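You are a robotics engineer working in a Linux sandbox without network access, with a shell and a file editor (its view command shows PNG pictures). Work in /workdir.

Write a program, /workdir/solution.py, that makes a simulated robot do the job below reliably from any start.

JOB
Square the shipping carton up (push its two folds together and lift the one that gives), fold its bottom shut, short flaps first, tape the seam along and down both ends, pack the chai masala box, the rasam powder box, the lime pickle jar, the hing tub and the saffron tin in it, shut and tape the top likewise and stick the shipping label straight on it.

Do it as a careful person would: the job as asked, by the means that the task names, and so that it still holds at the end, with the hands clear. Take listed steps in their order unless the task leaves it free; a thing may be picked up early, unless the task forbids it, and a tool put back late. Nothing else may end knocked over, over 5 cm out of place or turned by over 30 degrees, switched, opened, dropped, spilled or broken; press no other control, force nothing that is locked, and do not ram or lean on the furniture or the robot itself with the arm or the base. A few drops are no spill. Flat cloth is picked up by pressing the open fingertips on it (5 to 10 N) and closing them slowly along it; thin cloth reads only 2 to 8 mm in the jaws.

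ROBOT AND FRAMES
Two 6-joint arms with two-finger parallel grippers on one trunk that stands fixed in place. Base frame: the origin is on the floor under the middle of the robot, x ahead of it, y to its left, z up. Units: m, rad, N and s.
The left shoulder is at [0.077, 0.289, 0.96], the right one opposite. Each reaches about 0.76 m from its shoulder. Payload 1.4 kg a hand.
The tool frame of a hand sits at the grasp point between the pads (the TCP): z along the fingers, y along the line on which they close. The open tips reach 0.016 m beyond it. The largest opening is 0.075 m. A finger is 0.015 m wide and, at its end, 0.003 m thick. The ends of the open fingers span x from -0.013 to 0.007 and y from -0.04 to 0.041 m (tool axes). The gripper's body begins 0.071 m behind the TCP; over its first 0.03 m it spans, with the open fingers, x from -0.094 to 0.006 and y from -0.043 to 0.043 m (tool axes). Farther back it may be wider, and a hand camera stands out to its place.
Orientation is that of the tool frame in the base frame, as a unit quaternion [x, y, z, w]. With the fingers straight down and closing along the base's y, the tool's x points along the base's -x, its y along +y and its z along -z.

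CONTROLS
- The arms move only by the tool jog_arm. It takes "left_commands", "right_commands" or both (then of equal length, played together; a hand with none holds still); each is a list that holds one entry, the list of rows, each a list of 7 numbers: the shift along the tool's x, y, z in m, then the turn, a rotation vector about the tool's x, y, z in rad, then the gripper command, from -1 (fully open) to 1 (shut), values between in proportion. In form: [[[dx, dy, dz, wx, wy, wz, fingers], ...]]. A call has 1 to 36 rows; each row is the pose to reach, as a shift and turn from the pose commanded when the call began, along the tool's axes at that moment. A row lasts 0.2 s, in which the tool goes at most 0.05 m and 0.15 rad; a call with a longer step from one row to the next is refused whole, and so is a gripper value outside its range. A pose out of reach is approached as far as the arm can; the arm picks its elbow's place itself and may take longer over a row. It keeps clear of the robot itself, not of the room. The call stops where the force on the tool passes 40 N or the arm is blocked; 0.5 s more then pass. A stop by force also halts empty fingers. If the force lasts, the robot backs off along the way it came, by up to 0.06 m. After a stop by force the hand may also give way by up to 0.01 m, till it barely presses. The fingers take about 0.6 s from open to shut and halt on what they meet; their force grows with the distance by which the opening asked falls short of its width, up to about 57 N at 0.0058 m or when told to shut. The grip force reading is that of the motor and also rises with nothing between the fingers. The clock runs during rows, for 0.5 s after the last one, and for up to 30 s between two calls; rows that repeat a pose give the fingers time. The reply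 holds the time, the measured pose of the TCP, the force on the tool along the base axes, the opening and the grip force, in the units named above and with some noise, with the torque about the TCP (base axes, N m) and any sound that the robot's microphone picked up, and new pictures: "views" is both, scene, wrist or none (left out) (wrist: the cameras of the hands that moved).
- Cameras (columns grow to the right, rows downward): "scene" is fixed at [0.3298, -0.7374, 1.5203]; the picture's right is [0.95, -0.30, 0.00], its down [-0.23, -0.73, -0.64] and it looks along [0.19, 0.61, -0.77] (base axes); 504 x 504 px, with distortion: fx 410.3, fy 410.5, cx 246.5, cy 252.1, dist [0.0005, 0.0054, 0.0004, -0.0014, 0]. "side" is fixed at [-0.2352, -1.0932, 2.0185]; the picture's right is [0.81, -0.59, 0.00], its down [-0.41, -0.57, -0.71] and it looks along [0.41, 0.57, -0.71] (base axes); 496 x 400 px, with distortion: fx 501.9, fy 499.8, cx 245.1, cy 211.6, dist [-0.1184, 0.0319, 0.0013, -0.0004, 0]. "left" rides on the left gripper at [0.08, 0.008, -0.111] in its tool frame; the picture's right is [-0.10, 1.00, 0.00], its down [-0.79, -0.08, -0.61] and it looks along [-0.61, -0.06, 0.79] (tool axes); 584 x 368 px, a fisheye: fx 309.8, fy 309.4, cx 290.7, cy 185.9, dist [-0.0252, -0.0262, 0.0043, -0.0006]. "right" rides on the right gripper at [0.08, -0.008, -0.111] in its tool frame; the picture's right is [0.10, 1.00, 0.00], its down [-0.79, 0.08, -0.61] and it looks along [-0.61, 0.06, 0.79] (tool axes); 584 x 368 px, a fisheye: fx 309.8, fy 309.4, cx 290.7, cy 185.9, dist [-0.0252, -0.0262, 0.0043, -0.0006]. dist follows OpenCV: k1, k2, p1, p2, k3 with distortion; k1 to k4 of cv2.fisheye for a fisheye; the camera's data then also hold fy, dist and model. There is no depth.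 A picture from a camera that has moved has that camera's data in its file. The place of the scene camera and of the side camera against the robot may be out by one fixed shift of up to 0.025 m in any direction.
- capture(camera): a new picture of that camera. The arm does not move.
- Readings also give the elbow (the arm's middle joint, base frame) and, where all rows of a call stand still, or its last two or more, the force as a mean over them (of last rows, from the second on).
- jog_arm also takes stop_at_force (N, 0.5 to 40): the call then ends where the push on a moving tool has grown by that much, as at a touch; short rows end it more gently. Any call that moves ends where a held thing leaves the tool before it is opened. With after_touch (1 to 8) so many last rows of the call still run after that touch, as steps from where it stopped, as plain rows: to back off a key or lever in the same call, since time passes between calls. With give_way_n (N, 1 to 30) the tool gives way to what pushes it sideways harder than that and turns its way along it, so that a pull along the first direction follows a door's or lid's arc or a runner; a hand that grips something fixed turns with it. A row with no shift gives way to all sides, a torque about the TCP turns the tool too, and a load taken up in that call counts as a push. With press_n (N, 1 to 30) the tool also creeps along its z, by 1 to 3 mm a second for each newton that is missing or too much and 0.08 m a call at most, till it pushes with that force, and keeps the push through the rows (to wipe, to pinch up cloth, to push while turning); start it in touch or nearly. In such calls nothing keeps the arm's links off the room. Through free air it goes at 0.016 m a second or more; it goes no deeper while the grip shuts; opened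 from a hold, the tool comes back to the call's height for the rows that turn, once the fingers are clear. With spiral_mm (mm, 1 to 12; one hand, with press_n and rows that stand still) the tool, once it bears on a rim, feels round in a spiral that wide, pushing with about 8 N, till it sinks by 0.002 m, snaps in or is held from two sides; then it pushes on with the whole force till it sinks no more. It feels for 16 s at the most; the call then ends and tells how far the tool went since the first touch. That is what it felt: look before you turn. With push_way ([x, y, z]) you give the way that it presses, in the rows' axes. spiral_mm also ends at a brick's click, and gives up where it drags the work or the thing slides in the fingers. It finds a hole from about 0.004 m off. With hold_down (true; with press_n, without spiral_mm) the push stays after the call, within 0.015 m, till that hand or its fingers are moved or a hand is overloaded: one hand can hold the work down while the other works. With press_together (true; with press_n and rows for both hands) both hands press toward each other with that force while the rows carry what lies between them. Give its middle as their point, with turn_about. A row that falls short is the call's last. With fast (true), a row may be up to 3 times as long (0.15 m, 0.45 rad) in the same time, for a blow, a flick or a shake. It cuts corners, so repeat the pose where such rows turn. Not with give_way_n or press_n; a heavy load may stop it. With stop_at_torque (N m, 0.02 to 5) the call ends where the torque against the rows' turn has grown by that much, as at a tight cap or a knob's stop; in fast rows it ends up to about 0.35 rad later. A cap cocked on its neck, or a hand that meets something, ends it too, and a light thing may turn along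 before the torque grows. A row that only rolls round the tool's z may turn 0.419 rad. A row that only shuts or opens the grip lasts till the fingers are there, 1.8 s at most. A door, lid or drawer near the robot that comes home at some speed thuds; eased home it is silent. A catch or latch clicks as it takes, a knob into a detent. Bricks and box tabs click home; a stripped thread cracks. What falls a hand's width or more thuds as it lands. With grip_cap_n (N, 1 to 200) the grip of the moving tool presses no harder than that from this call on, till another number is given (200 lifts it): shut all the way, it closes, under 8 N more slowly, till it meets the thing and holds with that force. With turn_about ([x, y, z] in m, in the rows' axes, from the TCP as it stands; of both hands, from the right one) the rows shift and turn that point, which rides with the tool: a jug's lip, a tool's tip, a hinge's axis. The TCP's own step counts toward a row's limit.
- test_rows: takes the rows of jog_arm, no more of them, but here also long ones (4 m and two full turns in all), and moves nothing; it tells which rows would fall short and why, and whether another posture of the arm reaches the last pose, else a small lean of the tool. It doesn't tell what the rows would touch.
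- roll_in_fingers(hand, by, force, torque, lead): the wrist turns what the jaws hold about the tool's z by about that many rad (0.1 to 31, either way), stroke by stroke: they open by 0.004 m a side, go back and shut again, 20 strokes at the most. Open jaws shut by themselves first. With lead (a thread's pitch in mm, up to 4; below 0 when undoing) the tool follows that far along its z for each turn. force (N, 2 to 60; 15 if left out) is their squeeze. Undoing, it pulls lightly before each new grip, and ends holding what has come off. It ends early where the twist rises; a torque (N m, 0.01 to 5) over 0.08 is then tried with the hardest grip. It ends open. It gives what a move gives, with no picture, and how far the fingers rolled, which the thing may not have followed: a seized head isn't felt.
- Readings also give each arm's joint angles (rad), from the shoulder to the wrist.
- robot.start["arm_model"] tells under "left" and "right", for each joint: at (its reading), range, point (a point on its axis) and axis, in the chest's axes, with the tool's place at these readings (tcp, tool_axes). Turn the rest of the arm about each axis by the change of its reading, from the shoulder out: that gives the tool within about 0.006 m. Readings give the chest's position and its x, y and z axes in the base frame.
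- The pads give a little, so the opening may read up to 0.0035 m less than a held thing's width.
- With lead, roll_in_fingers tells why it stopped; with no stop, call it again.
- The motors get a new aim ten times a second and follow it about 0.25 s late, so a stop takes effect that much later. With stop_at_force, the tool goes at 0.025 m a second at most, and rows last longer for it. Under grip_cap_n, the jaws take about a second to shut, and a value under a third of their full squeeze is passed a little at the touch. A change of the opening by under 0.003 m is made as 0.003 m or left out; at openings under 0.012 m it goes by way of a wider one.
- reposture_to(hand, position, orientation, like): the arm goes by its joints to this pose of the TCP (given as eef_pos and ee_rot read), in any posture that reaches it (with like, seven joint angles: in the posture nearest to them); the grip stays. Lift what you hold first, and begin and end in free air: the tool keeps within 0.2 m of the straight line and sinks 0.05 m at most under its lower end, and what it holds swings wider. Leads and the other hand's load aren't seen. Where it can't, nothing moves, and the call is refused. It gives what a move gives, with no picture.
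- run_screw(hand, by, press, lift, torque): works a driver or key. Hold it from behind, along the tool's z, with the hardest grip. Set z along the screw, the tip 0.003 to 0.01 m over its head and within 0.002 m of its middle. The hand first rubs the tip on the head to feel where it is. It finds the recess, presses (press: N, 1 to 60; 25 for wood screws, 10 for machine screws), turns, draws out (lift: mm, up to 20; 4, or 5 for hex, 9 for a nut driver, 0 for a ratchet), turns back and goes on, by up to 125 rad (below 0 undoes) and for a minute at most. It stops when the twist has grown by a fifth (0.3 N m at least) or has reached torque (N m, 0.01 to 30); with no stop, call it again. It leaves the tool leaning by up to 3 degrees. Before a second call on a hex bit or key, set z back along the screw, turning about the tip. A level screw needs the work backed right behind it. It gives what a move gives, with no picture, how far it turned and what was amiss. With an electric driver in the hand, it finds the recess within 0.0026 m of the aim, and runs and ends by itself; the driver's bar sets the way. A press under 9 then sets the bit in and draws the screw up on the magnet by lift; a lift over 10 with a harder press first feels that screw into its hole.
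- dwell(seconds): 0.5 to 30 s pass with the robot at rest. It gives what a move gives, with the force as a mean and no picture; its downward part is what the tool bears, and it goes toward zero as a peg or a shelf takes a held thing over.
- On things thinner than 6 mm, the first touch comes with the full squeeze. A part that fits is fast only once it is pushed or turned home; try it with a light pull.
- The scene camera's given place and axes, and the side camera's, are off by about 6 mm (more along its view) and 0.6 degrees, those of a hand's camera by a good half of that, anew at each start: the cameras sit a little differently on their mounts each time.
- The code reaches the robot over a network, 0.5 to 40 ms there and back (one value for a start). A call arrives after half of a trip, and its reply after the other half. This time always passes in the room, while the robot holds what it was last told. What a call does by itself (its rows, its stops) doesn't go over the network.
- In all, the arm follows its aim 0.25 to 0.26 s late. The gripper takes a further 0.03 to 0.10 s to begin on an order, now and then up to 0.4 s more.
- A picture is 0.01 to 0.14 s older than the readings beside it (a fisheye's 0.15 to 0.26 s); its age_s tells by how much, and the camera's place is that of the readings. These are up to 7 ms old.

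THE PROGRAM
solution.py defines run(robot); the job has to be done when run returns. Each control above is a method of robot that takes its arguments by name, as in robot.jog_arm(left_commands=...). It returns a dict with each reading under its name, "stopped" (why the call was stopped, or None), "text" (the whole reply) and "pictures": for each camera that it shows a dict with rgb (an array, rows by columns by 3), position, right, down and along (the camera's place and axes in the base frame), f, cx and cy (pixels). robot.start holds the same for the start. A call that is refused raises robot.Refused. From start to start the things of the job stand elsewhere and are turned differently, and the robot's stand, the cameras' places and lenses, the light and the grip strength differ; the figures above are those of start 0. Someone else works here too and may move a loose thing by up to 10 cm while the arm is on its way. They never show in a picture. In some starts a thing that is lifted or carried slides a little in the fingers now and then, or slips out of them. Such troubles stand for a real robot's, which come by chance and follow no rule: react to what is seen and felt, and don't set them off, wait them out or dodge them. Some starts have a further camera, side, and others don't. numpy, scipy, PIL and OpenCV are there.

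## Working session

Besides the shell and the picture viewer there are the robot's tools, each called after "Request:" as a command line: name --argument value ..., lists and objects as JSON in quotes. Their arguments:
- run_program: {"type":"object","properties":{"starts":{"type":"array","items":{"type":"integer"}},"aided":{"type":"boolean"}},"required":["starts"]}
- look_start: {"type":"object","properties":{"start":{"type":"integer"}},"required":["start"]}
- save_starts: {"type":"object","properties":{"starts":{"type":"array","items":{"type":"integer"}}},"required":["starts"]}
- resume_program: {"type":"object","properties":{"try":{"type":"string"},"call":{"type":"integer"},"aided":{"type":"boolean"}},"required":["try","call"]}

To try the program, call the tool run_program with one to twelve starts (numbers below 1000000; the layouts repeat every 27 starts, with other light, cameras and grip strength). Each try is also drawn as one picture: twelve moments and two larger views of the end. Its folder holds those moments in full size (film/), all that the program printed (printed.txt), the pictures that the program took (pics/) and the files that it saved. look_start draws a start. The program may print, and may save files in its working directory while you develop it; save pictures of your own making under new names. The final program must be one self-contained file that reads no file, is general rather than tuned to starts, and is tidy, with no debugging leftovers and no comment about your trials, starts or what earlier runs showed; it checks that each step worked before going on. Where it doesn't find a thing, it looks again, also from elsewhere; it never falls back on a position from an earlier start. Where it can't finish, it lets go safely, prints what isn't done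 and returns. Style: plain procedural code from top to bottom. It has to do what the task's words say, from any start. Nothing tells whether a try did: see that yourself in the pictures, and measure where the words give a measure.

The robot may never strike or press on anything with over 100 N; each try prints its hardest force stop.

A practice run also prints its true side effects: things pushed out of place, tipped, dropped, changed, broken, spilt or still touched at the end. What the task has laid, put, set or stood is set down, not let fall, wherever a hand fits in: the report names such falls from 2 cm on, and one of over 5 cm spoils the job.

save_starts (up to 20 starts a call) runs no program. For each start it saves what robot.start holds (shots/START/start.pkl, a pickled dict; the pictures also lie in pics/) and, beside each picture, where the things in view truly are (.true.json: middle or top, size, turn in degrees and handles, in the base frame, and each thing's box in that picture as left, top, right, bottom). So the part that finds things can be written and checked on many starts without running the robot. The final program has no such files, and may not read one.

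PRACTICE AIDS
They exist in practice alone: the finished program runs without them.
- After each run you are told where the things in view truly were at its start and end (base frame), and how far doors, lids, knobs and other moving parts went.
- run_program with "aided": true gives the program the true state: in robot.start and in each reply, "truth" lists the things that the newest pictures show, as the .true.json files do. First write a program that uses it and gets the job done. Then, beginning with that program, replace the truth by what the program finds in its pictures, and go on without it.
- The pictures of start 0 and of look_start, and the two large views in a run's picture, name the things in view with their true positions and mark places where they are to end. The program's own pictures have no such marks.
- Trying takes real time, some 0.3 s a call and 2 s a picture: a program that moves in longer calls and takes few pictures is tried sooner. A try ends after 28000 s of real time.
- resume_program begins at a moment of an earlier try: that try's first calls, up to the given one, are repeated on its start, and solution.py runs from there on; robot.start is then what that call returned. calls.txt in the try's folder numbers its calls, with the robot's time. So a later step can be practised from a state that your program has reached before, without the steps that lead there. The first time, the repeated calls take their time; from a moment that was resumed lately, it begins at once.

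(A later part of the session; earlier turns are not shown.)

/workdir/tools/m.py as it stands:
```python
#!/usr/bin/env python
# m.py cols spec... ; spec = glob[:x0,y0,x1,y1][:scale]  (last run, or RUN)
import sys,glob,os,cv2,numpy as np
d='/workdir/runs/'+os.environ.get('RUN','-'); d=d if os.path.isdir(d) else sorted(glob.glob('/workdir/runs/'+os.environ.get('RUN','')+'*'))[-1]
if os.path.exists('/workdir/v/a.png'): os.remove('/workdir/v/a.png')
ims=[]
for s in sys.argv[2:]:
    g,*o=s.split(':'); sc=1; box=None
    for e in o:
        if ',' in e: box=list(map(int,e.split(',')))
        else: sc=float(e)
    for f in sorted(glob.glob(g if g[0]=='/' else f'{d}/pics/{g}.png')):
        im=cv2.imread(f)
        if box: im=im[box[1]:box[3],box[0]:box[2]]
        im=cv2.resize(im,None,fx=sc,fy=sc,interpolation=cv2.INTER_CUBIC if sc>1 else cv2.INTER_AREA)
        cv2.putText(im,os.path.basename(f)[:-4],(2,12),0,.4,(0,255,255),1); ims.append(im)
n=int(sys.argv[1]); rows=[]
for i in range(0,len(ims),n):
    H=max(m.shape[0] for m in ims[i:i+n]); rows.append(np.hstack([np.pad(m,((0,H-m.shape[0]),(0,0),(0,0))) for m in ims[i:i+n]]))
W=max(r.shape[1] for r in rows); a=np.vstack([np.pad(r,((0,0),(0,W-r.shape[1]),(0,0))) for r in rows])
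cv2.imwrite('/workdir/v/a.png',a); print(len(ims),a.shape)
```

```bash
cd /workdir; n=$(grep -n "^# ---- " solution.py); echo "$n"; s=$(grep -n "^# ---- Fold" solution.py | cut -d: -f1); sed -n "${s},2580p" solution.py
```

```text
21:# ---- Geometry, kinematics and lenses ----
134:# ---- Moving the soft arms ----
474:# ---- Obstacles and routes ----
616:# ---- Pictures, and the flat carton in them ----
854:# ---- Calibration ----
931:# ---- Finding things by their colours ----
1224:# ---- The carton as it lies or stands ----
1392:# ---- Surveying the table ----
1473:# ---- Handling the goods and the tape gun ----
1886:# ---- Squaring the carton up ----
2136:# ---- Folding the flaps ----
2315:# ---- Taping, and turning the carton over ----
2573:# ---- Packing and labelling ----
2746:# ---- The job ----
# ---- Folding the flaps ----

# The edge of the hand's body that is farthest from the fingers' axis, in the tool's frame.
BAR = V(-0.104, 0, -0.063)


def spot(box, v, u, z):
    """A point by the middle of a carton's rim: v across, u along it to the left, z up."""
    return box[0] + rot(Z, box[1]) @ V(v, u, z)


def flap_pose(box, name, tilt, off, bend, ahead=0.0, grip=1.0, down=0.0, skew=0.0, deep=0.055):
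    """Fingers astride an upper flap, off from its middle toward the hand; the flap is bent inward, and the
    hand by some degrees more."""
    hinge, n, _ = sides(*box, skew)[name]
    axis = np.cross(n, Z)
    way = axis * np.sign(axis @ rot(Z, box[1]) @ (X if name in HANDS else -Y))
    R = rot(axis, deg(bend + ahead)) @ lean(math.degrees(math.atan2(way[1], way[0])), tilt)
    return (*tip(hinge - way * off + rot(axis, deg(bend)) @ Z * deep, R), grip, -Z * down)


def pinch_flap(h, name, tilt, off, ahead=0.0, wide=-0.6, free=()):
    """Takes an upper flap between the fingers; returns the carton's place."""
    for _ in range(3):
        box, bend = (G.box.c, G.box.psi), G.box.flaps[name]

        def at(share, grip, **kw):
            return flap_pose(box, name, tilt, off, bend, ahead * share, grip, skew=G.box.skew, **kw)
        travel({h: at(1, wide, deep=0.115)}, grip=wide)
        go({h: [at(1, wide), at(0.7, 0.2), at(0.3, 0.7), at(0, 1.0), at(0, 1.0)]}, step=0.012, turn=0.08)
        if G.r[h + '_grasp_force'] < 30:
            fingers(h, 0.7)
            fingers(h, 1.0)
        if pinched(h) and G.r[h + '_width'] < 0.006:
            return box
        go({h: [at(0, wide), at(1, wide, deep=0.115)]}, step=0.015)
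        see_box(h, free=(*free, name))
    raise Trouble(f'the {name} flap could not be taken')


def crease_short():
    """Bends the short flaps of the loose tube one by one; held down by them, it is pulled square and to its place."""
    for name, ahead, tilt in (('right', 0, 28), ('left', 15, 30)):
        c, _ = pinch_flap('right', name, tilt, 0.0, ahead, -1.0, ('skew',))
        box, skew = (V(*G.work, c[2]), 0.0), G.box.skew

        def at(bend, ahead, share, **kw):
            return flap_pose(box, name, tilt, 0.0, bend, ahead, skew=skew * share, **kw)
        there = [at(0, 0, 1, down=-1), at(0, 0, 1, down=3), at(5, 10, 0.8, down=5), at(20, 14, 0.4, down=6),
                 at(35, 14, 0, down=6), at(45, 14, 0, down=6)]
        back = [at(25, 0, 0, down=1), at(22, 0, 0, grip=0.0), at(22, 0, 0, grip=0.0, deep=0.125)]
        go({'right': there + back}, step=0.01, turn=0.08)
        set_box(c=box[0], psi=0.0, skew=0.0, **{name: 25})
        see_box(*HANDS, free=('skew', name))


def straighten():
    """Bends short flaps that lean into the open carton back upright."""
    for name, ahead in (('right', 0), ('left', 15)):
        for more in (0, 8):
            bend = G.box.flaps[name]
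            if bend > 12:
                box = pinch_flap('right', name, 30, 0.0, ahead, -1.0)

                def at(bend, **kw):
                    return flap_pose(box, name, 30, 0.0, bend, **kw)
                go({'right': [at(bend, down=3), at(0, down=5), at(-0.8 * bend - more, down=5), at(0, down=1),
                              at(0, grip=0.0), at(0, grip=0.0, deep=0.125)]}, step=0.01, turn=0.08)
                set_box(**{name: 0})
                see_box(*HANDS, free=HANDS)


def short_pose(h, box, bend, torque=0.0, gap=0.0):
    """Shut fingertips that push a short flap inward."""
    A, s, a = rot(Z, box[1]), SIDE[h], deg(bend)
    n, up = V(0, s * math.cos(a), math.sin(a)), V(0, -s * math.sin(a), math.cos(a))
    R = A @ (lean(-90, 52) @ rot(X, deg(-8)) if h == 'left' else rot(Y, deg(-4)) @ lean(90, 42, 180))
    return (*tip(spot(box, *(V(0.007, s * LONG / 2, -CARD) + up * 0.057 + n * (0.006 + gap))), R), 1.0,
            -A @ n * torque / 0.057)


def bar_pose(box, up, u, v, tilt, down=0.0, back=2):
    """The right hand upside down, so that the edge of its body bears on flaps like a bar; at a tilt of 41 the
    fingertips are as low."""
    R = rot(Z, box[1]) @ rot(Y, deg(-back)) @ lean(90, tilt, 180)
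    return spot(box, v, u, up) - R @ BAR, R, 1.0, -Z * down


def fold_short():
    """Folds both short flaps at once; in the end the right hand lies across them."""
    box, first = (G.box.c, G.box.psi), min(G.box.flaps[h] for h in HANDS)

    def at(*a, **kw):
        return {h: short_pose(h, box, *a, **kw) for h in HANDS}

    def bar(up, u, down=0.0):
        return bar_pose(box, up, u, -0.022, 42, down, 5)
    torque = 0.25 if first < 15 else 0.15
    travel(at(first, gap=0.04), grip=1.0)
    together([at(first), at(first + 7, torque * 0.6), at(first + 17, torque), at(first + 30, torque),
              *(at(bend, 0.16) for bend in (60, 75, 90, 100) if bend > first + 30)], step=0.012)
    go({'right': [at(80, 0.05)['right'], at(60)['right'], at(45, gap=0.02)['right'], bar(0.085, -0.19),
                  bar(0.072, -0.08)]}, step=0.02)
    G.point['right'] = BAR
    settle('right')
    go({'right': [bar(0.047, -0.077), bar(0.025, -0.069, 1.5), bar(0.005, -0.064, 2.5), bar(-0.007, -0.063, 3)]},
       step=0.008)
    G.point['right'] = (BAR + Z * 0.016) / 2
    together([{'left': e['left'], 'right': bar(-0.007, -0.063, down)}
              for e, down in ((at(92, 0.1), 3.5), (at(80), 4.5), (at(60, gap=0.02), 4.5))], step=0.012)
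    if lag('right')[2] > 0.022:
        raise Trouble('the short flaps are not down')
    set_box(left=90, right=90)
    see_box('left')


def hold_pose(box, up, down=0.0, v=0.0):
    """The left hand's open fingertips, one on each long flap."""
    return (*tip(spot(box, v, 0.085, up), rot(Z, box[1]) @ lean(-90, 54)), -1.0, -Z * down)


def leave_flap():
    """The left hand lets a long flap go and slides off its end."""
    p, R = aim('left')
    go({'left': [(p, R, 0.65, 0 * Z), (p, R), (p, R), (p + rot(Z, G.box.psi) @ V(0, 0.06, 0.012), R)]}, step=0.012)


def fold_far():
    """Bends the far flap over the short ones, which it then keeps down, and lets the right hand press it flat."""
    held = box = pinch_flap('left', 'far', 70, 0.09)

    def far(bend, ahead, down):
        return flap_pose(held, 'far', 70, 0.09, bend, ahead, down=down)

    def bar(up, v, down=0.0):
        return bar_pose(box, up, -0.085, v, 54, down)
    go({'left': [far(0, 0, 4), far(5, 6, 6), far(20, 8, 6), far(40, 5, 5)]}, step=0.01, turn=0.08)
    go({'right': [bar_pose(box, 0.03, -0.063, -0.022, 42, 0, 5), bar_pose(box, 0.085, -0.075, -0.022, 46, 0, 5)]},
       step=0.012)
    G.point['right'] = BAR
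    go({'left': [far(55, 2, 4), far(64, 0, 4)], 'right': [bar(0.085, 0), bar(0.07, 0.05)]}, step=0.01, turn=0.08)
    set_box(far=64)
    box = see_box(close=('right',))
    go({'right': [bar(0.055, 0.061)]}, step=0.012)
    settle('right')
    go({'right': [bar(0.035, 0.061, 1), bar(0.028, 0.06, 3)]}, step=0.012)
    leave_flap()
    go({'right': [bar(0.012, 0.057, 5), bar(0.002, 0.056, 7), bar(0.002, 0.056, 10), bar(0.002, 0.056, 13)]},
       step=0.008)
    if lag('right')[2] > 0.022:
        raise Trouble('the far flap is not down')
    set_box(far=90)
    see_box('left', close=('right',))


def fold_near():
    """Creases the near flap and sweeps it flat; in the end the left hand holds both long flaps down."""
    box = pinch_flap('left', 'near', 78, 0.09)

    def near(bend, ahead, down):
        return flap_pose(box, 'near', 78, 0.09, bend, ahead, down=down)

    def sweeping(bend, down):
        return hold_pose(box, 0.003 + 0.055 * math.cos(deg(bend)), down, 0.055 * math.sin(deg(bend)) - 0.05)
    go({'left': [near(5, 6, 3), near(20, 8, 4), near(50, 5, 4), near(64, 0, 4), near(40, 0, 0)]}, step=0.01, turn=0.08)
    leave_flap()
    set_box(near=35)
    travel({'left': hold_pose(box, 0.11, 0, -0.042)}, grip=-1.0)
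    go({'left': [sweeping(*e) for e in ((10, 0), (30, 0), (45, 1), (60, 2), (75, 3), (90, 4), (90, 8), (90, 12))]},
       step=0.01)
    p, R = aim('right')
    go({'right': [(p, R, 1.0, -Z * 5), (p + Z * 0.01, R, 1.0, 0 * Z), (p + Z * 0.08, R)]}, step=0.012)
    unload('right')
    set_box(near=90)
    see_box('right')
    if lag('left')[2] > 0.008:
        raise Trouble('the long flaps are not down')


# ---- Taping, and turning the carton over ----

# The tape sticks only near the seam; these shifts across it are tried in turn.
SEARCH = V(0, 0.011, -0.011, 0.022, -0.022)
# How far the roller goes down the end walls, and the places along the seam at which the tape is looked for.
LEG, TRACK = 0.04, np.r_[-0.158, -0.146, -0.134, np.linspace(-0.11, 0.11, 19), 0.134, 0.146, 0.158]


def roller_pose(box, u, z, pitch, along=0.0, down=0.0, v=0.0):
    """The right hand's pose with the gun's roller over the seam, nose down by some degrees, and its push."""
    A = rot(Z, box[1])
    R = A @ rot(X, deg(pitch)) @ np.column_stack([-Y, Z, -X])
    return spot(box, v, u, z) + R @ (G.grasp[0] - ROLLER), R @ G.grasp[1], 1.0, A @ V(0, along, -down)


def roller_at(box):
    """Where the roller is by the arm's readings: across, along and above the carton."""
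    return (fingertip('right') - box[0]) @ rot(Z, box[1])


def rips(ways, **kw):
    """Moves the hands slowly; returns whether tape was heard to come off the roll."""
    G.heard = ''
    go(ways, **{'step': 0.008, 'turn': 0.08, **kw})
    return 'rip' in G.heard


def tack():
    """Tapes the right half of the seam while the left hand holds the long flaps down."""
    box = (G.box.c, G.box.psi)
    for v in SEARCH:
        def at(u, z, *push):
            return roller_pose(box, u, z, 85, *push, v=v)
        travel({'right': at(-0.1, 0.05)}, pace=0.08)
        settle('right')
        stuck = rips({'right': [at(-0.1, 0.016), at(-0.1, 0.014, 0, 5), at(-0.1, 0.014, 0, 10), at(-0.1, 0.014, 0, 10),
                                at(-0.085, 0.014, 2, 10)]})
        stuck = stuck and rips({'right': [at(-0.01, 0.014, 2, 10)]})
        u = -0.01 if stuck else -0.085
        go({'right': [at(u, 0.014, 0, 4), at(u, 0.02), at(u - 0.01, 0.06), at(-0.1, 0.09), at(-0.17, 0.06)]}, step=0.02)
        if stuck:
            go({'left': [hold_pose(box, 0.002, 5), hold_pose(box, 0.004), hold_pose(box, 0.06)]}, step=0.015)
            see_box('left', free=('far', 'near'))
            if min(G.box.flaps['far'], G.box.flaps['near']) < 70:
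                raise Trouble('the tape did not hold the flaps')
            set_box(far=90, near=90)
            return True
    raise Trouble('the tape would not stick')


def end_pose(box, v=0.0, gap=0.0, push=0.0, up=0.0):
    """The left hand's shut fingertips on the left end wall."""
    A = rot(Z, box[1])
    return (*tip(spot(box, v, LONG / 2 + 0.005 + gap, up - 0.032), A @ lean(-90, 45, -90)), 1.0, -A @ Y * push)


def gun_clamp(box, off, gap=0.0, push=0.0, up=0.0):
    """The shut carton between the left fingertips and the gun's roller, which are off its middle so as to turn it."""
    return {'left': end_pose(box, off, gap, push, up),
            'right': roller_pose(box, -0.134 - gap, up - 0.04, 85, push, v=-off)}


def finger_clamp(box, off, gap=0.0, push=0.0, up=0.0):
    """The open carton between both hands' fingertips."""
    return {h: clamp_pose(h, spot(box, SIDE[h] * off, 0, up - 0.045), box[1], 85, gap, push) for h in HANDS}


def taping_turn(x):
    """The carton's turn at which the gun reaches both its ends, by how far out it stands."""
    return deg(46 + 200 * (x - 0.43))


def slide_box(clamp, turn=lambda x: 0.0):
    """Slides the carton to the work place and turns it."""
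    for attempt in range(4):
        c, psi, goal = G.box.c, G.box.psi, turn(G.work[0])
        near = np.abs(c[:2] - G.work).max() < 0.015 + 0.008 * attempt * (2 - G.box.legs)
        if near and abs(psi - turn(c[0])) < deg(4 + attempt):
            return
        off = -0.008 * np.sign(goal - psi) * (abs(goal - psi) > deg(8))

        def at(k, *a):
            return clamp((c + (V(*G.work, c[2]) - c) * k, psi + (goal - psi) * k), off, *a)
        travel(at(0, 0.03), grip=1.0, pace=0.08)
        together([at(0), at(0, 0, 2), at(0, 0, 3.5)], step=0.008)
        together([at(k, 0, 3.5) for k in (0.2, 0.4, 0.6, 0.8, 1, 1)], step=0.012, turn=0.07)
        make_good(at(1, 0, 3.5))
        together([at(1), at(1, 0.025), at(1, 0.03, 0, 0.05)], step=0.015)
        set_box(c=G.work, psi=goal)
        see_box(*(h for h in HANDS if not G.load[h]))


def sight_gun(box):
    """Holds the gun over the carton and measures how it sits in the hand."""
    travel({'right': roller_pose(box, -0.02, 0.04, 68)}, pace=0.08)
    travel({'left': LOOKOUT['left']}, grip=1.0, hold=2)
    settle('right')
    cams = [dict(cam, arms=cam['arms'][:18]) for cam in map(snap, ('left', *G.watchers))]
    p, R = pose('right')
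    A = R @ G.grasp[1].T

    def gun(x):
        return p + A @ (x[:3] - G.grasp[0]), A @ turned(V(x[3], x[4], 0))

    def shape(x):
        at, B = gun(x)
        return {kind: [at + lump @ B.T]
                for kind, lump in (('tape red / drab paper', ROLL), ('red / drab paper tape', HUB),
                                   ('red / drab paper', HANDLE))}
    x, pure, full = match(cams, shape, np.zeros(5), (0.005, 0.005, 0.005, 0.02, 0.04), 0.03)
    if pure > 0.85 and full > 0.3:
        at, B = gun(x - V(0.003, -0.002, 0, 0, 0))
        carry_gun((B.T @ (p - at), B.T @ R))
    go({'right': [roller_pose(box, -0.1, 0.06, 70), roller_pose(box, -0.17, 0.05, 76)]}, step=0.025)


def brace_pose(box, gap=0.0, down=0.0, along=0.0):
    """The left hand astride the far edge, with one pad on the top."""
    R = rot(Z, box[1]) @ lean(-135, 42, -90)
    p = spot(box, 0.058, 0.02, 0.002 + gap) - R @ V(0, -0.0375, 0.016)
    return p, R, -1.0, lasting('left', p, R, rot(Z, box[1]) @ V(0, along, -down))


def roll_wall(box, s, start, end, pitch, guess):
    """Rolls over the left (1) or right (-1) end wall, farther to the side each time till the tape sticks. Returns where
    across it did, or None."""
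    for side in guess + SEARCH:
        def at(u, z, push, trim=np.zeros(3)):
            return {'right': roller_pose(box, s * u, z + trim[2], pitch, -s * push, v=side + trim[0]),
                    'left': brace_pose(box, 0, 18, s * push * 0.35)}
        together([at(0.143, start, 0)], step=0.012)
        settle('right', tol=0.004)
        G.heard, trim = '', np.zeros(3)
        together([at(0.134, start, push) for push in (1, 3.5, 6)], step=0.006)
        for z in (start, end):
            together([at(0.134, z, 8, trim)] * 2, step=0.006)
            off = V(side, 0, z) - roller_at(box) * (1, 0, 1)
            if np.abs(off).max() > 0.004:
                trim = np.clip(trim + off, -0.012, 0.012)
                together([at(0.134, z, 8, trim)] * 2, step=0.004)
        firm = s * roller_at(box)[1] > 0.105
        together([at(0.134, end, 4, trim), at(0.136, end, 0), at(0.144, end, 0)], step=0.008)
        if not firm:
            break
        if 'rip' in G.heard:
            return side
    return None


def roll_top(box, side):
    """Takes the tape over the right edge, along the seam and over the left edge.

    Returns how much higher than expected the roller ran, or None if the tape did not come off the roll all the way."""
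    def at(*a, trim=0.0):
        return roller_pose(box, *a, v=side + trim)
    go({'right': [at(-0.142, 0.033, 76)]}, step=0.012)
    settle('right', tol=0.004)
    go({'right': [at(-0.106, 0.033, 75), at(-0.103, 0.014, 74), at(-0.103, 0.014, 74, 0, 5),
                  at(-0.103, 0.014, 74, 0, 9)]}, step=0.008)
    trim, rise = -0.005, 0.0
    for u, pitch in ((-0.03, 68), (0.04, 57), (0.116, 42)):
        v, _, z = roller_at(box)
        trim, rise = np.clip(trim + 0.7 * (side - v), -0.012, 0.012), np.clip(z - 0.016, -0.004, 0.012)
        if z < 0.002 or not rips({'right': [at(u, 0.014 + rise, pitch, 1, 9, trim=trim)]}):
            return None
    go({'right': [at(0.116, 0.014 + rise, 42, 0, 4, trim=trim), at(0.118, 0.022 + rise, 40),
                  at(0.147, 0.022 + rise, 40)]}, step=0.008)
    return rise


def strip(shift):
    """One strip of tape up the right end, along the seam and down the left end, while the left hand holds the carton.
    Returns whether it is down.

    Pressed on the top, the gun yields away from the hand; the roller is aimed that much nearer, and by some shift."""
    box = (G.box.c, G.box.psi)

    def at(*a):
        return roller_pose(box, *a)
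    sight_gun(box)
    travel({'left': brace_pose(box, 0.03)}, grip=-1.0)
    settle('left')
    G.point['left'] = V(0, -0.0375, 0.016)
    go({'left': [brace_pose(box, 0.002)] + [brace_pose(box, 0, down) for down in (6, 12, 18, 18)]}, step=0.01)
    travel({'right': at(-0.155, -LEG, 84)}, pace=0.08)
    side = roll_wall(box, -1, -LEG, -0.008, 84, 0.0)
    rise = None if side is None else roll_top(box, 1.3 * side + shift - (0.008 if G.box.legs else 0.003))
    laid = rise is not None and roll_wall(box, 1, rise - 0.008, rise - LEG, 40, 1.3 * side) is not None
    u = roller_at(box)[1]
    u, pitch = u + 0.012 * np.sign(u), np.interp(u, (-0.14, 0.14), (80, 48))
    go({'right': [(*aim('right'), 1.0, 0 * Z), at(u, max(-0.03, roller_at(box)[2] + 0.01), pitch),
                  at(u, 0.09, max(70, pitch))]}, step=0.015)
    go({'left': [brace_pose(box, 0, 12), brace_pose(box, 0, 6), brace_pose(box), brace_pose(box, 0.04)]}, step=0.02)
    unload('left')
    travel({'left': LOOKOUT['left']})
    go({'right': [at(min(u, 0), 0.07, 70), at(-0.17, 0.06, 70)]}, step=0.025)
    see_box('left')
    return laid and (tape_seen(TRACK) < 0).sum() < 2


def seal():
    """Tapes the seam that is on top; for that the carton is turned so that the gun reaches both ends."""
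    def work():
        if tacked:
            leave('left')
            see_box('left')
        fetch_gun()
        if not tacked:
            tacked.append(tack())
        if not any(laid):
            slide_box(gun_clamp, taping_turn)
            laid.append(strip(shift))
        if any(laid) and G.box.legs:
            slide_box(gun_clamp)
        lay_gun(G.rack)
    tacked, laid = [], []
    for shift in (0.0, 0.006, -0.006, 0.0):
        with_gun(work)
        if any(laid):
            return
    raise Trouble('the tape is not down all along')


def clamp_pose(h, p, psi, turn, gap=0.0, squeeze=0.0):
    """Shut fingertips on an end wall, on an axis through p that the carton can swing round; the hand is
    turned about that axis."""
    A, s = rot(Z, psi), SIDE[h]
    start, tilt, roll = (60, 55 - turn / 8, 0) if h == 'left' else (75, 45, 180)
    R = A @ rot(Y, deg(turn - start)) @ lean(-90 * s, tilt, roll)
    return (*tip(p + A @ Y * s * (0.128 + gap), R), 1.0, -s * squeeze * A @ Y)


def flip():
    """Turns the carton over: held near its open end, it swings round as it is lifted, and is set
    down on its taped bottom."""
    def at(p, psi, *a):
        return {h: clamp_pose(h, p, psi, *a) for h in HANDS}

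    def over(dx, z, *a):
        return at(V(G.work[0] + dx, G.work[1], TABLE + z), 0.0, *a)
    box, G.work = see_box(*HANDS), G.packing
    for across, high in ((-0.026, 0.1), (-0.03, 0.097), (-0.022, 0.102)):
        p = V(*spot(box, across, 0, 0)[:2], TABLE + high)
        travel(at(p, box[1], 0, 0.026), grip=1.0)
        settle(*HANDS)
        together([at(p, box[1], 0, 0, squeeze) for squeeze in (0, 2, 5, 10, 10)], step=0.008)
        aloft = [over(-0.02, 0.175, turn, 0, 10) for turn in (0, 0, 0, 0, 0, 0, 45, 45, 85, 85, 85)]
        together([over(-0.024, 0.14, 0, 0, 10)] + aloft, step=0.008)
        together([over(-0.02, 0.14, 85, 0, 10), over(0.01, 0.12, 85, 0, 10), over(0.035, 0.087, 85, 0, 10)], step=0.008)
        together([over(0.035, 0.087, 85, 0, 5), over(0.035, 0.087, 85), over(0.035, 0.1, 85, 0.03)], step=0.008)
        set_box(c=G.work, psi=0.0, skew=0.0, legs=False, **dict.fromkeys(SIDES, 0))
        box = see_box(*HANDS, free=HANDS)
        if G.box.sure > 0.9 and tape_seen(V(-0.215, -0.205, -0.195, 0.195, 0.205, 0.215)).sum() > 0:
            straighten()
            return slide_box(finger_clamp)
    raise Trouble('the carton did not come to stand on its bottom')


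# ---- Packing and labelling ----

# Places in the carton, in the order they are filled: across, along it by the hand's tilt, and the goods that go there.
FAR_END, MIDDLE = {45: -0.089, 41: -0.087, 49: -0.09}, {30: -0.031, 26: -0.028, 34: -0.033, 38: -0.035}
NEAR_END = {8: 0.08, 13: 0.08, 18: 0.078, 24: 0.07, 30: 0.062}
SMALL, BOXES = ('saffron tin', 'hing tub'), ('chai masala box', 'rasam powder box')
SLOTS = [(0.029, FAR_END, SMALL), (-0.031, FAR_END, SMALL), (-0.002, MIDDLE, ('lime pickle jar',)),
         (0.034, NEAR_END, BOXES), (-0.025, NEAR_END, BOXES)]
```

```bash
cd /workdir; sed -n '2580,$p' solution.py
```

```text
         (0.034, NEAR_END, BOXES), (-0.025, NEAR_END, BOXES)]


def way_in(name, tilt, slot):
    """The left hand's way down into the open carton with one of the goods; slot is (across, along, the hand's
    turn, its sideways lean)."""
    v, u, turn, side = slot
    A, turn = rot(Z, G.box.psi), turn + math.degrees(G.box.psi) - 90
    B = rot(A @ Y, -deg(side))
    p, R = V(*G.box.c[:2], TABLE + 0.013) + A @ V(v, u, 0) + B @ grip_point(name, tilt), B @ lean(turn, tilt)
    middle = A @ V(0.04 * deg(side) - 0.6 * v, np.clip(u - 0.02 * (abs(u) < 0.05), -0.07, 0.06) - u, 0)

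    def steep(p):
        return p, lean(turn, next((t for t in range(tilt, 76, 2) if solve('left', p, lean(turn, t))[1] > 0.2), 76))
    return [steep(p + middle + Z * 0.2), steep(p + middle + Z * 0.11), (p + middle * 0.7 + Z * 0.05, R), (p, R)]


def roomiest(name, tilt, v, u):
    """The slot near a place in the carton that leaves the hand and what it holds the most room and
    reach: (crowding, slot)."""
    load, near = good_balls(name, np.zeros(3), 0, tilt), [b for n, b in G.blocks.items() if n not in ('table', name)]

    def crowding(slot):
        spare = []
        for p, R in way_in(name, tilt, slot)[1:]:
            q, margin = solve('left', p, R)
            P, r = balls('left', q, GOODS[name][1] + 0.012)
            P, r = np.vstack([P, p + load[:, :3] @ R.T]), np.r_[r, load[:, 3]]
            spare.append([(margin - 0.1) * 0.08, *(gaps(P, r, [b]).min() for b in near)])
        off = (slot - (v, u, 0, 0)) / (0.006, 0.005, 20, 10)
        return np.exp(-np.min(spare, 0) / 0.005).sum() + 0.1 * off @ off
    slot = V(v, u, 0, 0)
    least = crowding(slot)
    for size in (2, 2, 1, 1):
        for step in np.vstack([np.diag(V(0.002, 0.002, 3, 2) * size * sign) for sign in (1, -1)]):
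            while abs(slot[3] + step[3]) <= 8 and (less := crowding(slot + step)) < least:
                slot, least = slot + step, less
    return least, slot


def pack_one(name, v, tilts):
    """Puts one of the goods at a place in the carton, or where that is taken at another. Returns
    whether there was a grasp."""
    slots = {}

    def choose(x):
        if not slots:
            slots.update({tilt: roomiest(name, tilt, v, u) for tilt, u in tilts.items()})
            if min(crowding for crowding, _ in slots.values()) > 6:
                for tilt, u in {**NEAR_END, **MIDDLE, **FAR_END}.items():
                    slots[tilt] = min((roomiest(name, tilt, across, u) for across in (-0.04, 0, 0.04)),
                                      key=lambda e: e[0])
        grasp = min(grasps(name, x, list(slots), True), key=lambda g: slots[g[2]][0] + math.exp(-1 - g[0] / 0.005),
                    default=None)
        return grasp

    def ways():
        way = way_in(name, G.carried[2], slots[G.carried[2]][1])
        return way, way[-2::-1]
    return bring(name, (choose, ways))


def pack():
    """Packs the goods, the far end of the carton first."""
    left, G.needed = list(GOODS), np.zeros((0, 4))
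    for v, tilts, kinds in SLOTS:
        recheck(left)
        names, moved = [name for name in kinds if name in left], []
        while not (done := next((name for name in names if pack_one(name, v, tilts)), None)):
            others = sorted(set(left) - set(names), key=lambda name: np.linalg.norm((G.at[name] - G.at[names[0]])[:2]))
            moved.append(next((name for name in names + others
                               if name not in moved and park(name, tilts if name in names else ())), None))
            if moved[-1] is None:
                raise Trouble(f'the {names[0]} cannot be reached')
        left.remove(done)
        see_box('right')
    for name in GOODS:
        del G.blocks[name]


def laying_pose(way, u, z, tilt=72, grip=1.0):
    """The left hand's pose with the label's free end over the far long flap; way is (turn against the label,
    tilt, roll) of its pinch."""
    return tip(spot((G.box.c, G.box.psi), 0.042, u, z),
               lean(math.degrees(G.box.psi) - 88.8 + way[0] + way[2] / 100, tilt, way[2]), grip)


def take_label():
    """Pinches the label's free end and draws it off the feeder; returns the way it is held."""
    for _ in range(4):
        x = G.at['label']

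        def at(way, back, up, grip=1.0):
            return tip(placed(x, V(-0.037 - 0.012 * abs(math.sin(deg(way[0]))) - back, 0, 0.075 + up)),
                       lean(math.degrees(x[2]) + way[0], *way[1:]), grip)

        def ease(way):
            poses = [at(way, 0, 0), at(way, 0.05, 0), at(way, 0.09, 0.09), laying_pose(way, 0.02, 0.085, 76),
                     laying_pose(way, 0.14, 0.04)]
            clear = min(0.012, merit('left', poses, ('feeder', 'label'), (), 0.036))
            return clear - 1.2e-4 * abs(way[0]) - 4e-4 * abs(way[1] - 78)
        way = max(itertools.product((0, -15, -30, -45), (78, 70, 62), (90, -90)), key=ease)
        travel({'left': at(way, 0.05, 0.004)}, grip=0.0)
        settle('left')
        seen = find_label([snap(n) for n in ('left', *G.watchers)],
                          (x[0] - 0.02, x[0] + 0.02, x[1] - 0.02, x[1] + 0.02))
        if seen is not None and np.linalg.norm((seen - x)[:2]) < 0.02:
            go({'left': [at(way, 0, 0, 0.0)]}, step=0.008)
            settle('left')
            fingers('left', 0.5)
            fingers('left', 1.0)
            if pinched('left'):
                go({'left': [at(way, 0.02, 0.012)]}, step=0.005)
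                go({'left': [at(way, 0.06, 0.04), at(way, 0.09, 0.09)]}, step=0.01)
                del G.blocks['label']
                return way
            go({'left': [at(way, 0, 0, 0.0), at(way, 0.05, 0.004, 0.0)]}, step=0.012)
        find('label')
    raise Trouble('the label could not be taken')


def check_label():
    """Looks whether the label lies straight on the carton."""
    box = see_box(*HANDS)

    def shape(x):
        label = cuboid(-0.038, 0.038, -0.057, 0.057, 0, 0) @ rot(Z, box[1] + x[2]).T
        return {'white / card tape': [spot(box, x[0], x[1], 0.003) + label]}
    x, pure, full = match(G.cams, shape, (0.042, 0, 0), (0.01, 0.01, 0.08))
    if pure < 0.7 or full < 0.35 or abs(x[2]) > deg(12):
        raise Trouble('the label does not lie straight on the carton')


def stick_label():
    """Lays the label lengthwise on the far long flap and dabs it down."""
    see_box(*HANDS)
    find('label')
    way = take_label()
    box = see_box('right')

    def at(*a, **kw):
        return laying_pose(way, *a, **kw)

    def dab(u, z, down=0.0, v=0.042):
        return (*tip(spot(box, v, u, z), rot(Z, box[1]) @ lean(-10, 25, -80)), 1.0, -Z * down)
    G.held['left'] = np.array([(0, 0.05 * np.sign(way[2]), 0.09, 0.04)])
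    travel({'left': at(0.05, 0.1, 76)})
    unload('left')
    go({'left': [at(0.02, 0.085, 76)]}, step=0.015)
    settle('left')
    go({'left': [at(0.02, 0.055, 76), at(0.028, 0.04, 76), at(0.035, 0.022, 74), at(0.037, 0.01)]}, step=0.008)
    travel({'right': dab(-0.04, 0.05)}, grip=1.0)
    settle('right')
    go({'right': [dab(-0.04, 0.002), dab(-0.04, 0.002, 8), dab(-0.04, 0.002, 8)]}, step=0.008)
    go({'left': [at(0.037, 0.012, grip=0.75)] * 3 + [at(0.055, 0.014, grip=0.75), at(0.08, 0.018, grip=0.75)]},
       step=0.005)
    go({'left': [at(0.14, 0.04, grip=0.75)]}, step=0.015)
    go({'right': [dab(-0.04, 0.002, 3), dab(-0.04, 0.02)]})
    travel({'left': LOOKOUT['left']}, grip=-1.0)
    for u in (-0.015, 0.015, 0.042):
        go({'right': [dab(u, 0.02), dab(u, 0.002), dab(u, 0.002, 7), dab(u, 0.002, 7), dab(u, 0.002, 2), dab(u, 0.02)]},
           step=0.012)
    go({'right': [dab(0.042, 0.06)]})
    check_label()


# ---- The job ----


def work_zone(work):
    """The room that the standing carton and the left hand need round a place."""
    c = V(*work, TABLE + 2 * RIM)
    poses = [clamp_pose('left', V(work[0] + dx, work[1], TABLE + z), 0.0, turn, 0.03)
             for dx, z, turn in ((-0.026, 0.1, 0), (0.035, 0.087, 85))]
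    poses += [end_pose((c, deg(turn)), 0, 0.03) for turn in (0, 25, 48)]
    return room_for(poses, np.array([spot((c, deg(turn)), v, u, -0.07) for turn in (-5, 10, 25, 40, 52)
                                     for v in np.linspace(-0.085, 0.085, 5) for u in np.linspace(-0.12, 0.12, 7)]))


def choose_places():
    """Where the carton is opened, where its bottom is shut and where it is packed, clear of the label feeder,
    and where the gun waits."""
    def clear(zone, enough):
        return min(enough, gaps(zone[:, :3], zone[:, 3], [G.blocks['feeder'], G.blocks['label']]).min())

    def rack_ease(x):
        return min(gun_ease(x, WORK_GRASP), gun_ease(x, gun_grasp(15, False)), x[1] - G.table[2] - 0.08,
                   G.bench[1] - 0.335 - x[1])
    benches = [V(max(x, G.table[0] + 0.115), y) for y in np.arange(-0.22, -0.321, -0.02) for x in (0.47, 0.445, 0.42)]
    G.bench = max(benches, key=lambda place: clear(opening(V(*place, 0))[1], 0.018))
    works = [V(max(x, G.table[0] + 0.105), y) for y in np.arange(-0.14, -0.181, -0.01) for x in (0.44, 0.425, 0.41)]
    G.work = max(works, key=lambda place: clear(work_zone(place), 0.005))
    nearer = [V(max(x, G.table[0] + 0.105), y) for y in np.arange(-0.115, -0.176, -0.01) for x in (0.428, 0.412)]
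    G.packing = max(nearer, key=lambda place: clear(work_zone(place), 0.008))
    G.rack = max((V(x, y, deg(turn)) for y in (-0.61, -0.63, -0.59, -0.65, -0.67) for x in (0.46, 0.43)
                  for turn in (30, 25)), key=rack_ease)


def prepare():
    """Calibrates, looks round, and clears the gun and the goods out of the way, also those that would
    stand behind the carton."""
    G.flat = calibrate()
    G.blocks['carton'] = block((*G.flat[:2], TABLE + 0.007), G.flat[2], (0.272, 0.41, 0.014))
    survey()
    choose_places()
    G.home = move_gun(G.rack)
    clear_away(np.vstack([work_zone(G.work), work_zone(G.packing)]))
    for name in GOODS:
        if G.at[name][0] > 0.6 and G.at[name][1] < 0.03:
            park(name)


def shut_bottom():
    crease_short()
    fold_short()
    fold_far()
    fold_near()


def shut_top():
    see_box(*HANDS)
    fold_short()
    fold_far()
    fold_near()


def tidy():
    """Puts the gun back where it lay and draws the hands clear."""
    if G.home is not None:
        move_gun(within_reach(G.home))
    travel(LOOKOUT, grip=-1.0)


STEPS = [('clearing the table', prepare),
         ('squaring the carton up', square_up),
         ('standing it up', stand_up),
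         ('folding its bottom shut', shut_bottom),
         ('taping the bottom', seal),
         ('turning it over', flip),
         ('packing', pack),
         ('folding its top shut', shut_top),
         ('taping the top', seal),
         ('sticking the label on', stick_label),
         ('putting the tape gun back', tidy)]


def let_go():
    """Ends all pushing, sets down what the hands carry, puts the gun back and draws the hands clear."""
    for step in (lambda: leave('right'), lambda: leave('left'), lambda: G.load['right'] and lay_gun(G.rack),
                 set_aside, tidy):
        try:
            step()
        except Exception as trouble:
            print(f'While letting go: {trouble}.')


def run(robot):
    begin(robot)
    for i, (name, step) in enumerate(STEPS):
        try:
            step()
        except Exception as trouble:
            print(f'Stopped while {name}: {trouble}. Not done: {", ".join(name for name, _ in STEPS[i:])}.')
            let_go()
            return
    print('The carton is packed, taped and labelled.')
```

Request:
run_program --starts '[151,154,158,159]' --aided false

```text
start 151: the program ran to its end; ended at 1056 s after 616 calls; force stops 3, the hardest at 43 N; side effects: none; picture: runs/128_start151/film.png
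truly, at the start (base frame, m): shipping carton middle [0.395, -0.131, 0.742], turned -94.0 degrees; chai masala box middle [0.545, 0.207, 0.777], turned -155.0 degrees; shipping carton inside top [0.351, -0.128, 0.828], turned -94.0 degrees; rasam powder box middle [0.287, 0.25, 0.777], turned 90.0 degrees; lime pickle jar middle [0.268, 0.074, 0.775], turned 79.0 degrees; hing tub middle [0.357, 0.19, 0.771], turned -21.0 degrees; saffron tin middle [0.411, 0.117, 0.758], turned -74.0 degrees; shipping label middle [0.553, 0.09, 0.815], turned -90.0 degrees; shipping carton left bottom flap middle [0.308, -0.09, 0.749], turned to 0.0 degrees (shut 90.0, open 0.0); shipping carton front bottom flap middle [0.302, -0.125, 0.742], turned to 0.0 degrees (shut 90.0, open 0.0); shipping carton left wall middle [0.398, -0.096, 0.749], turned to 2.0 degrees (shut 90.0, open 0.0); shipping carton back bottom flap middle [0.291, -0.294, 0.752], turned to 0.0 degrees (shut 90.0, open 0.0); shipping carton back wall middle [0.385, -0.3, 0.752], turned to 178.0 degrees (shut 90.0, open 0.0); shipping carton right bottom flap middle [0.293, -0.33, 0.745], turned to -0.0 degrees (shut 90.0, open 0.0); shipping carton left top flap middle [0.487, -0.101, 0.749], turned to 0.0 degrees (shut 90.0, open 0.0); shipping carton front top flap middle [0.489, -0.137, 0.742], turned to 0.0 degrees (shut 90.0, open 0.0)
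truly, at the end (base frame, m): shipping carton middle [0.469, -0.081, 0.792], turned -52.0 degrees; shipping label middle [0.432, -0.109, 0.845], turned -142.0 degrees; shipping carton left top flap middle [0.352, -0.072, 0.839], turned to 89.8 degrees (shut 90.0, open 0.0); shipping carton back top flap middle [0.366, -0.161, 0.843], turned to 89.9 degrees (shut 90.0, open 0.0); shipping carton left wall middle [0.326, -0.038, 0.792], turned to 90.2 degrees (shut 90.0, open 0.0); shipping carton back wall middle [0.332, -0.187, 0.792], turned to 89.8 degrees (shut 90.0, open 0.0); shipping carton right top flap middle [0.449, -0.196, 0.839], turned to 89.8 degrees (shut 90.0, open 0.0); shipping carton front top flap middle [0.435, -0.108, 0.843], turned to 90.1 degrees (shut 90.0, open 0.0); shipping carton right wall middle [0.476, -0.23, 0.792], turned to 90.2 degrees (shut 90.0, open 0.0); shipping carton back bottom flap middle [0.366, -0.161, 0.742], turned to 90.0 degrees (shut 90.0, open 0.0); label feeder middle [0.579, 0.09, 0.777], turned -90.0 degrees; red tape gun middle [0.436, -0.575, 0.769], turned 10.0 degrees
truly, parts that move: shipping carton left bottom flap turns from 90 (shut) to 0 (open) degrees: 0 at the start, 0 to 95 on the way, 89.7 at the end; shipping carton front bottom flap turns from 90 (shut) to 0 (open) degrees: 0 at the start, -1.5 to 90.3 on the way, 90 at the end; shipping carton left wall turns from 90 (shut) to 0 (open) degrees: 2 at the start, 2 to 135 on the way, 90.2 at the end; shipping carton back bottom flap turns from 90 (shut) to 0 (open) degrees: 0 at the start, -25.6 to 90.3 on the way, 90 at the end; shipping carton back wall turns from 90 (shut) to 0 (open) degrees: 178 at the start, 45 to 178 on the way, 89.8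 at the end; shipping carton right bottom flap turns from 90 (shut) to 0 (open) degrees: -0 at the start, -0 to 98.7 on the way, 89.7 at the end; shipping carton left top flap turns from 90 (shut) to 0 (open) degrees: 0 at the start, -0.1 to 95.8 on the way, 89.8 at the end; shipping carton front top flap turns from 90 (shut) to 0 (open) degrees: 0 at the start, -0.8 to 90.3 on the way, 90.1 at the end
The carton is packed, taped and labelled.

start 154: the program ran to its end; ended at 1053 s after 622 calls; force stops 1, the hardest at 40 N; side effects: none; picture: runs/128_start154/film.png
truly, at the start (base frame, m): shipping carton middle [0.486, -0.123, 0.742], turned -85.0 degrees; chai masala box middle [0.449, 0.144, 0.777], turned -50.0 degrees; shipping carton inside top [0.441, -0.127, 0.828], turned -85.0 degrees; rasam powder box middle [0.452, 0.269, 0.777], turned -67.0 degrees; lime pickle jar middle [0.431, 0.054, 0.775], turned -34.0 degrees; hing tub middle [0.599, 0.079, 0.771], turned 1.0 degrees; saffron tin middle [0.548, 0.234, 0.758], turned 18.0 degrees; shipping label middle [0.702, 0.078, 0.815], turned -54.0 degrees; shipping carton left bottom flap middle [0.393, -0.096, 0.749], turned to 0.0 degrees (shut 90.0, open 0.0); shipping carton front bottom flap middle [0.392, -0.131, 0.742], turned to 0.0 degrees (shut 90.0, open 0.0); shipping carton left wall middle [0.483, -0.088, 0.749], turned to 2.0 degrees (shut 90.0, open 0.0); shipping carton back bottom flap middle [0.407, -0.3, 0.752], turned to 0.0 degrees (shut 90.0, open 0.0); shipping carton right bottom flap middle [0.414, -0.335, 0.745], turned to -0.0 degrees (shut 90.0, open 0.0); shipping carton back wall middle [0.5, -0.292, 0.752], turned to 178.0 degrees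 (shut 90.0, open 0.0); shipping carton left top flap middle [0.572, -0.08, 0.749], turned to 0.0 degrees (shut 90.0, open 0.0); shipping carton front top flap middle [0.579, -0.115, 0.742], turned to 0.0 degrees (shut 90.0, open 0.0)
truly, at the end (base frame, m): shipping carton middle [0.498, -0.06, 0.792], turned -45.0 degrees; shipping label middle [0.465, -0.092, 0.846], turned -137.0 degrees; shipping carton left top flap middle [0.38, -0.065, 0.839], turned to 89.9 degrees (shut 90.0, open 0.0); shipping carton left wall middle [0.35, -0.034, 0.792], turned to 90.5 degrees (shut 90.0, open 0.0); shipping carton back wall middle [0.374, -0.181, 0.792], turned to 89.5 degrees (shut 90.0, open 0.0); shipping carton back top flap middle [0.405, -0.151, 0.843], turned to 90.0 degrees (shut 90.0, open 0.0); shipping carton front top flap middle [0.468, -0.09, 0.843], turned to 90.2 degrees (shut 90.0, open 0.0); shipping carton right top flap middle [0.492, -0.176, 0.839], turned to 89.9 degrees (shut 90.0, open 0.0); shipping carton back bottom flap middle [0.405, -0.151, 0.742], turned to 90.0 degrees (shut 90.0, open 0.0); shipping carton right wall middle [0.522, -0.207, 0.792], turned to 90.5 degrees (shut 90.0, open 0.0)
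truly, parts that move: shipping carton left bottom flap turns from 90 (shut) to 0 (open) degrees: 0 at the start, 0 to 94.8 on the way, 89.7 at the end; shipping carton front bottom flap turns from 90 (shut) to 0 (open) degrees: 0 at the start, -1.5 to 90.3 on the way, 90 at the end; shipping carton left wall turns from 90 (shut) to 0 (open) degrees: 2 at the start, 2 to 103.5 on the way, 90.5 at the end; shipping carton back bottom flap turns from 90 (shut) to 0 (open) degrees: 0 at the start, -20.1 to 90.3 on the way, 90 at the end; shipping carton right bottom flap turns from 90 (shut) to 0 (open) degrees: -0 at the start, -0.2 to 98.7 on the way, 89.7 at the end; shipping carton back wall turns from 90 (shut) to 0 (open) degrees: 178 at the start, 45 to 178 on the way, 89.5 at the end; shipping carton left top flap turns from 90 (shut) to 0 (open) degrees: 0 at the start, -0.1 to 95.7 on the way, 89.9 at the end; shipping carton front top flap turns from 90 (shut) to 0 (open) degrees: 0 at the start, -0.3 to 90.3 on the way, 90.2 at the end
The carton is packed, taped and labelled.

start 158: the program ran to its end; ended at 1147 s after 704 calls; force stops 0; side effects: none; picture: runs/128_start158/film.png
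truly, at the start (base frame, m): chai masala box middle [0.455, 0.249, 0.777], turned 171.0 degrees; shipping carton inside top [0.529, -0.135, 0.828], turned -122.0 degrees; rasam powder box middle [0.427, 0.149, 0.777], turned -118.0 degrees; lime pickle jar middle [0.427, 0.05, 0.775], turned 170.0 degrees; hing tub middle [0.514, 0.136, 0.771], turned -154.0 degrees; saffron tin middle [0.357, -0.069, 0.758], turned 57.0 degrees; shipping label middle [0.627, 0.053, 0.815], turned -91.0 degrees; shipping carton back bottom flap middle [0.397, -0.252, 0.752], turned to 0.0 degrees (shut 90.0, open 0.0); shipping carton right bottom flap middle [0.381, -0.284, 0.745], turned to -0.0 degrees (shut 90.0, open 0.0); shipping carton front bottom flap middle [0.487, -0.108, 0.742], turned to 0.0 degrees (shut 90.0, open 0.0); shipping carton left bottom flap middle [0.509, -0.081, 0.749], turned to 0.0 degrees (shut 90.0, open 0.0); shipping carton back wall middle [0.476, -0.302, 0.752], turned to 178.0 degrees (shut 90.0, open 0.0); shipping carton right wall middle [0.457, -0.332, 0.745], turned to 2.0 degrees (shut 90.0, open 0.0); shipping carton left wall middle [0.585, -0.129, 0.749], turned to 2.0 degrees (shut 90.0, open 0.0); shipping carton back top flap middle [0.556, -0.352, 0.752], turned to 0.0 degrees (shut 90.0, open 0.0); shipping carton right top flap middle [0.533, -0.38, 0.745], turned to -0.0 degrees (shut 90.0, open 0.0)
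truly, at the end (base frame, m): shipping carton middle [0.49, -0.077, 0.792], turned -53.0 degrees; shipping label middle [0.459, -0.105, 0.845], turned -144.0 degrees; shipping carton left top flap middle [0.375, -0.067, 0.839], turned to 89.8 degrees (shut 90.0, open 0.0); shipping carton left wall middle [0.348, -0.034, 0.792], turned to 88.9 degrees (shut 90.0, open 0.0); shipping carton back top flap middle [0.388, -0.158, 0.843], turned to 89.9 degrees (shut 90.0, open 0.0); shipping carton back wall middle [0.354, -0.184, 0.792], turned to 91.1 degrees (shut 90.0, open 0.0); shipping carton right top flap middle [0.469, -0.193, 0.839], turned to 89.8 degrees (shut 90.0, open 0.0); shipping carton front top flap middle [0.456, -0.103, 0.843], turned to 90.0 degrees (shut 90.0, open 0.0); shipping carton back bottom flap middle [0.388, -0.158, 0.742], turned to 90.0 degrees (shut 90.0, open 0.0); shipping carton right wall middle [0.496, -0.227, 0.792], turned to 88.9 degrees (shut 90.0, open 0.0); red tape gun middle [0.477, -0.567, 0.769], turned 2.0 degrees
truly, parts that move: shipping carton back bottom flap turns from 90 (shut) to 0 (open) degrees: 0 at the start, -25.4 to 90.3 on the way, 90 at the end; shipping carton right bottom flap turns from 90 (shut) to 0 (open) degrees: -0 at the start, -0.2 to 101.4 on the way, 89.7 at the end; shipping carton front bottom flap turns from 90 (shut) to 0 (open) degrees: 0 at the start, -1.5 to 90.3 on the way, 90 at the end; shipping carton left bottom flap turns from 90 (shut) to 0 (open) degrees: 0 at the start, -0.2 to 96.2 on the way, 89.7 at the end; shipping carton back wall turns from 90 (shut) to 0 (open) degrees: 178 at the start, 45 to 178 on the way, 91.1 at the end; shipping carton right wall turns from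 90 (shut) to 0 (open) degrees: 2 at the start, 2 to 89 on the way, 88.9 at the end; shipping carton left wall turns from 90 (shut) to 0 (open) degrees: 2 at the start, 2 to 135 on the way, 88.9 at the end; shipping carton back top flap turns from 90 (shut) to 0 (open) degrees: 0 at the start, -0.7 to 90.3 on the way, 89.9 at the end
The carton is packed, taped and labelled.

start 159: the program ran to its end; ended at 1010 s after 584 calls; force stops 0; side effects: none; picture: runs/128_start159/film.png
truly, at the start (base frame, m): shipping carton middle [0.405, -0.148, 0.742], turned -91.0 degrees; chai masala box middle [0.337, 0.244, 0.777], turned -9.0 degrees; shipping carton inside top [0.361, -0.147, 0.828], turned -91.0 degrees; rasam powder box middle [0.542, 0.348, 0.777], turned 63.0 degrees; lime pickle jar middle [0.352, 0.323, 0.775], turned 37.0 degrees; hing tub middle [0.509, 0.022, 0.771], turned -62.0 degrees; saffron tin middle [0.383, 0.1, 0.758], turned -51.0 degrees; shipping label middle [0.489, 0.167, 0.815], turned -86.0 degrees; shipping carton left bottom flap middle [0.316, -0.112, 0.749], turned to 0.0 degrees (shut 90.0, open 0.0); shipping carton front bottom flap middle [0.311, -0.147, 0.742], turned to 0.0 degrees (shut 90.0, open 0.0); shipping carton left wall middle [0.406, -0.113, 0.749], turned to 2.0 degrees (shut 90.0, open 0.0); shipping carton back bottom flap middle [0.308, -0.316, 0.752], turned to 0.0 degrees (shut 90.0, open 0.0); shipping carton left top flap middle [0.496, -0.115, 0.749], turned to 0.0 degrees (shut 90.0, open 0.0); shipping carton back wall middle [0.402, -0.318, 0.752], turned to 178.0 degrees (shut 90.0, open 0.0); shipping carton front top flap middle [0.499, -0.15, 0.742], turned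 to 0.0 degrees (shut 90.0, open 0.0); shipping carton right bottom flap middle [0.311, -0.352, 0.745], turned to -0.0 degrees (shut 90.0, open 0.0)
truly, at the end (base frame, m): shipping carton middle [0.485, -0.062, 0.792], turned -47.0 degrees; shipping label middle [0.453, -0.087, 0.845], turned -136.0 degrees; shipping carton left top flap middle [0.365, -0.064, 0.839], turned to 89.8 degrees (shut 90.0, open 0.0); shipping carton left wall middle [0.337, -0.031, 0.792], turned to 91.4 degrees (shut 90.0, open 0.0); shipping carton back wall middle [0.356, -0.178, 0.792], turned to 88.6 degrees (shut 90.0, open 0.0); shipping carton back top flap middle [0.387, -0.148, 0.843], turned to 89.9 degrees (shut 90.0, open 0.0); shipping carton front top flap middle [0.454, -0.092, 0.843], turned to 90.1 degrees (shut 90.0, open 0.0); label feeder middle [0.515, 0.168, 0.777], turned -86.0 degrees; shipping carton right top flap middle [0.475, -0.176, 0.839], turned to 89.8 degrees (shut 90.0, open 0.0); shipping carton back bottom flap middle [0.387, -0.148, 0.742], turned to 90.0 degrees (shut 90.0, open 0.0); shipping carton right wall middle [0.504, -0.209, 0.792], turned to 91.4 degrees (shut 90.0, open 0.0)
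truly, parts that move: shipping carton left bottom flap turns from 90 (shut) to 0 (open) degrees: 0 at the start, -0.2 to 99.9 on the way, 89.7 at the end; shipping carton front bottom flap turns from 90 (shut) to 0 (open) degrees: 0 at the start, -1.5 to 90.3 on the way, 90 at the end; shipping carton left wall turns from 90 (shut) to 0 (open) degrees: 2 at the start, 2 to 109.9 on the way, 91.4 at the end; shipping carton back bottom flap turns from 90 (shut) to 0 (open) degrees: 0 at the start, -25.1 to 90.3 on the way, 90 at the end; shipping carton left top flap turns from 90 (shut) to 0 (open) degrees: 0 at the start, -0.3 to 100.9 on the way, 89.8 at the end; shipping carton back wall turns from 90 (shut) to 0 (open) degrees: 178 at the start, 45 to 178 on the way, 88.6 at the end; shipping carton front top flap turns from 90 (shut) to 0 (open) degrees: 0 at the start, -0.2 to 90.3 on the way, 90.1 at the end; shipping carton right bottom flap turns from 90 (shut) to 0 (open) degrees: -0 at the start, -0 to 101.7 on the way, 89.7 at the end
The carton is packed, taped and labelled.
```

```bash
cd /workdir; cp solution.py bak/final_128.py; python3 tools/m.py 4 '/workdir/runs/128_start*/film/11_*.png:90,150,504,504:1'; ls runs/128_start151 runs/128_start151/film; head -5 runs/128_start151/calls.txt | cut -c1-300; for s in 151 154 158 159; do echo == $s; grep -n -i "stop\|thud" runs/128_start$s/calls.txt | cut -c1-220; done
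```

```text
4 (250, 1656, 3)
runs/128_start151:
calls.txt
film
film.png
pics
printed.txt
solution.py

runs/128_start151/film:
00_0s.png
01_85s.png
02_178s.png
03_341s.png
04_462s.png
05_591s.png
06_688s.png
07_821s.png
08_860s.png
09_954s.png
10_982s.png
11_1056s.png
1 0.1 s capture
2 1.1 s reposture_to
3 1.9 s reposture_to
4 4.6 s jog_arm
5 8.2 s jog_arm
== 151
== 154
== 158
== 159
```

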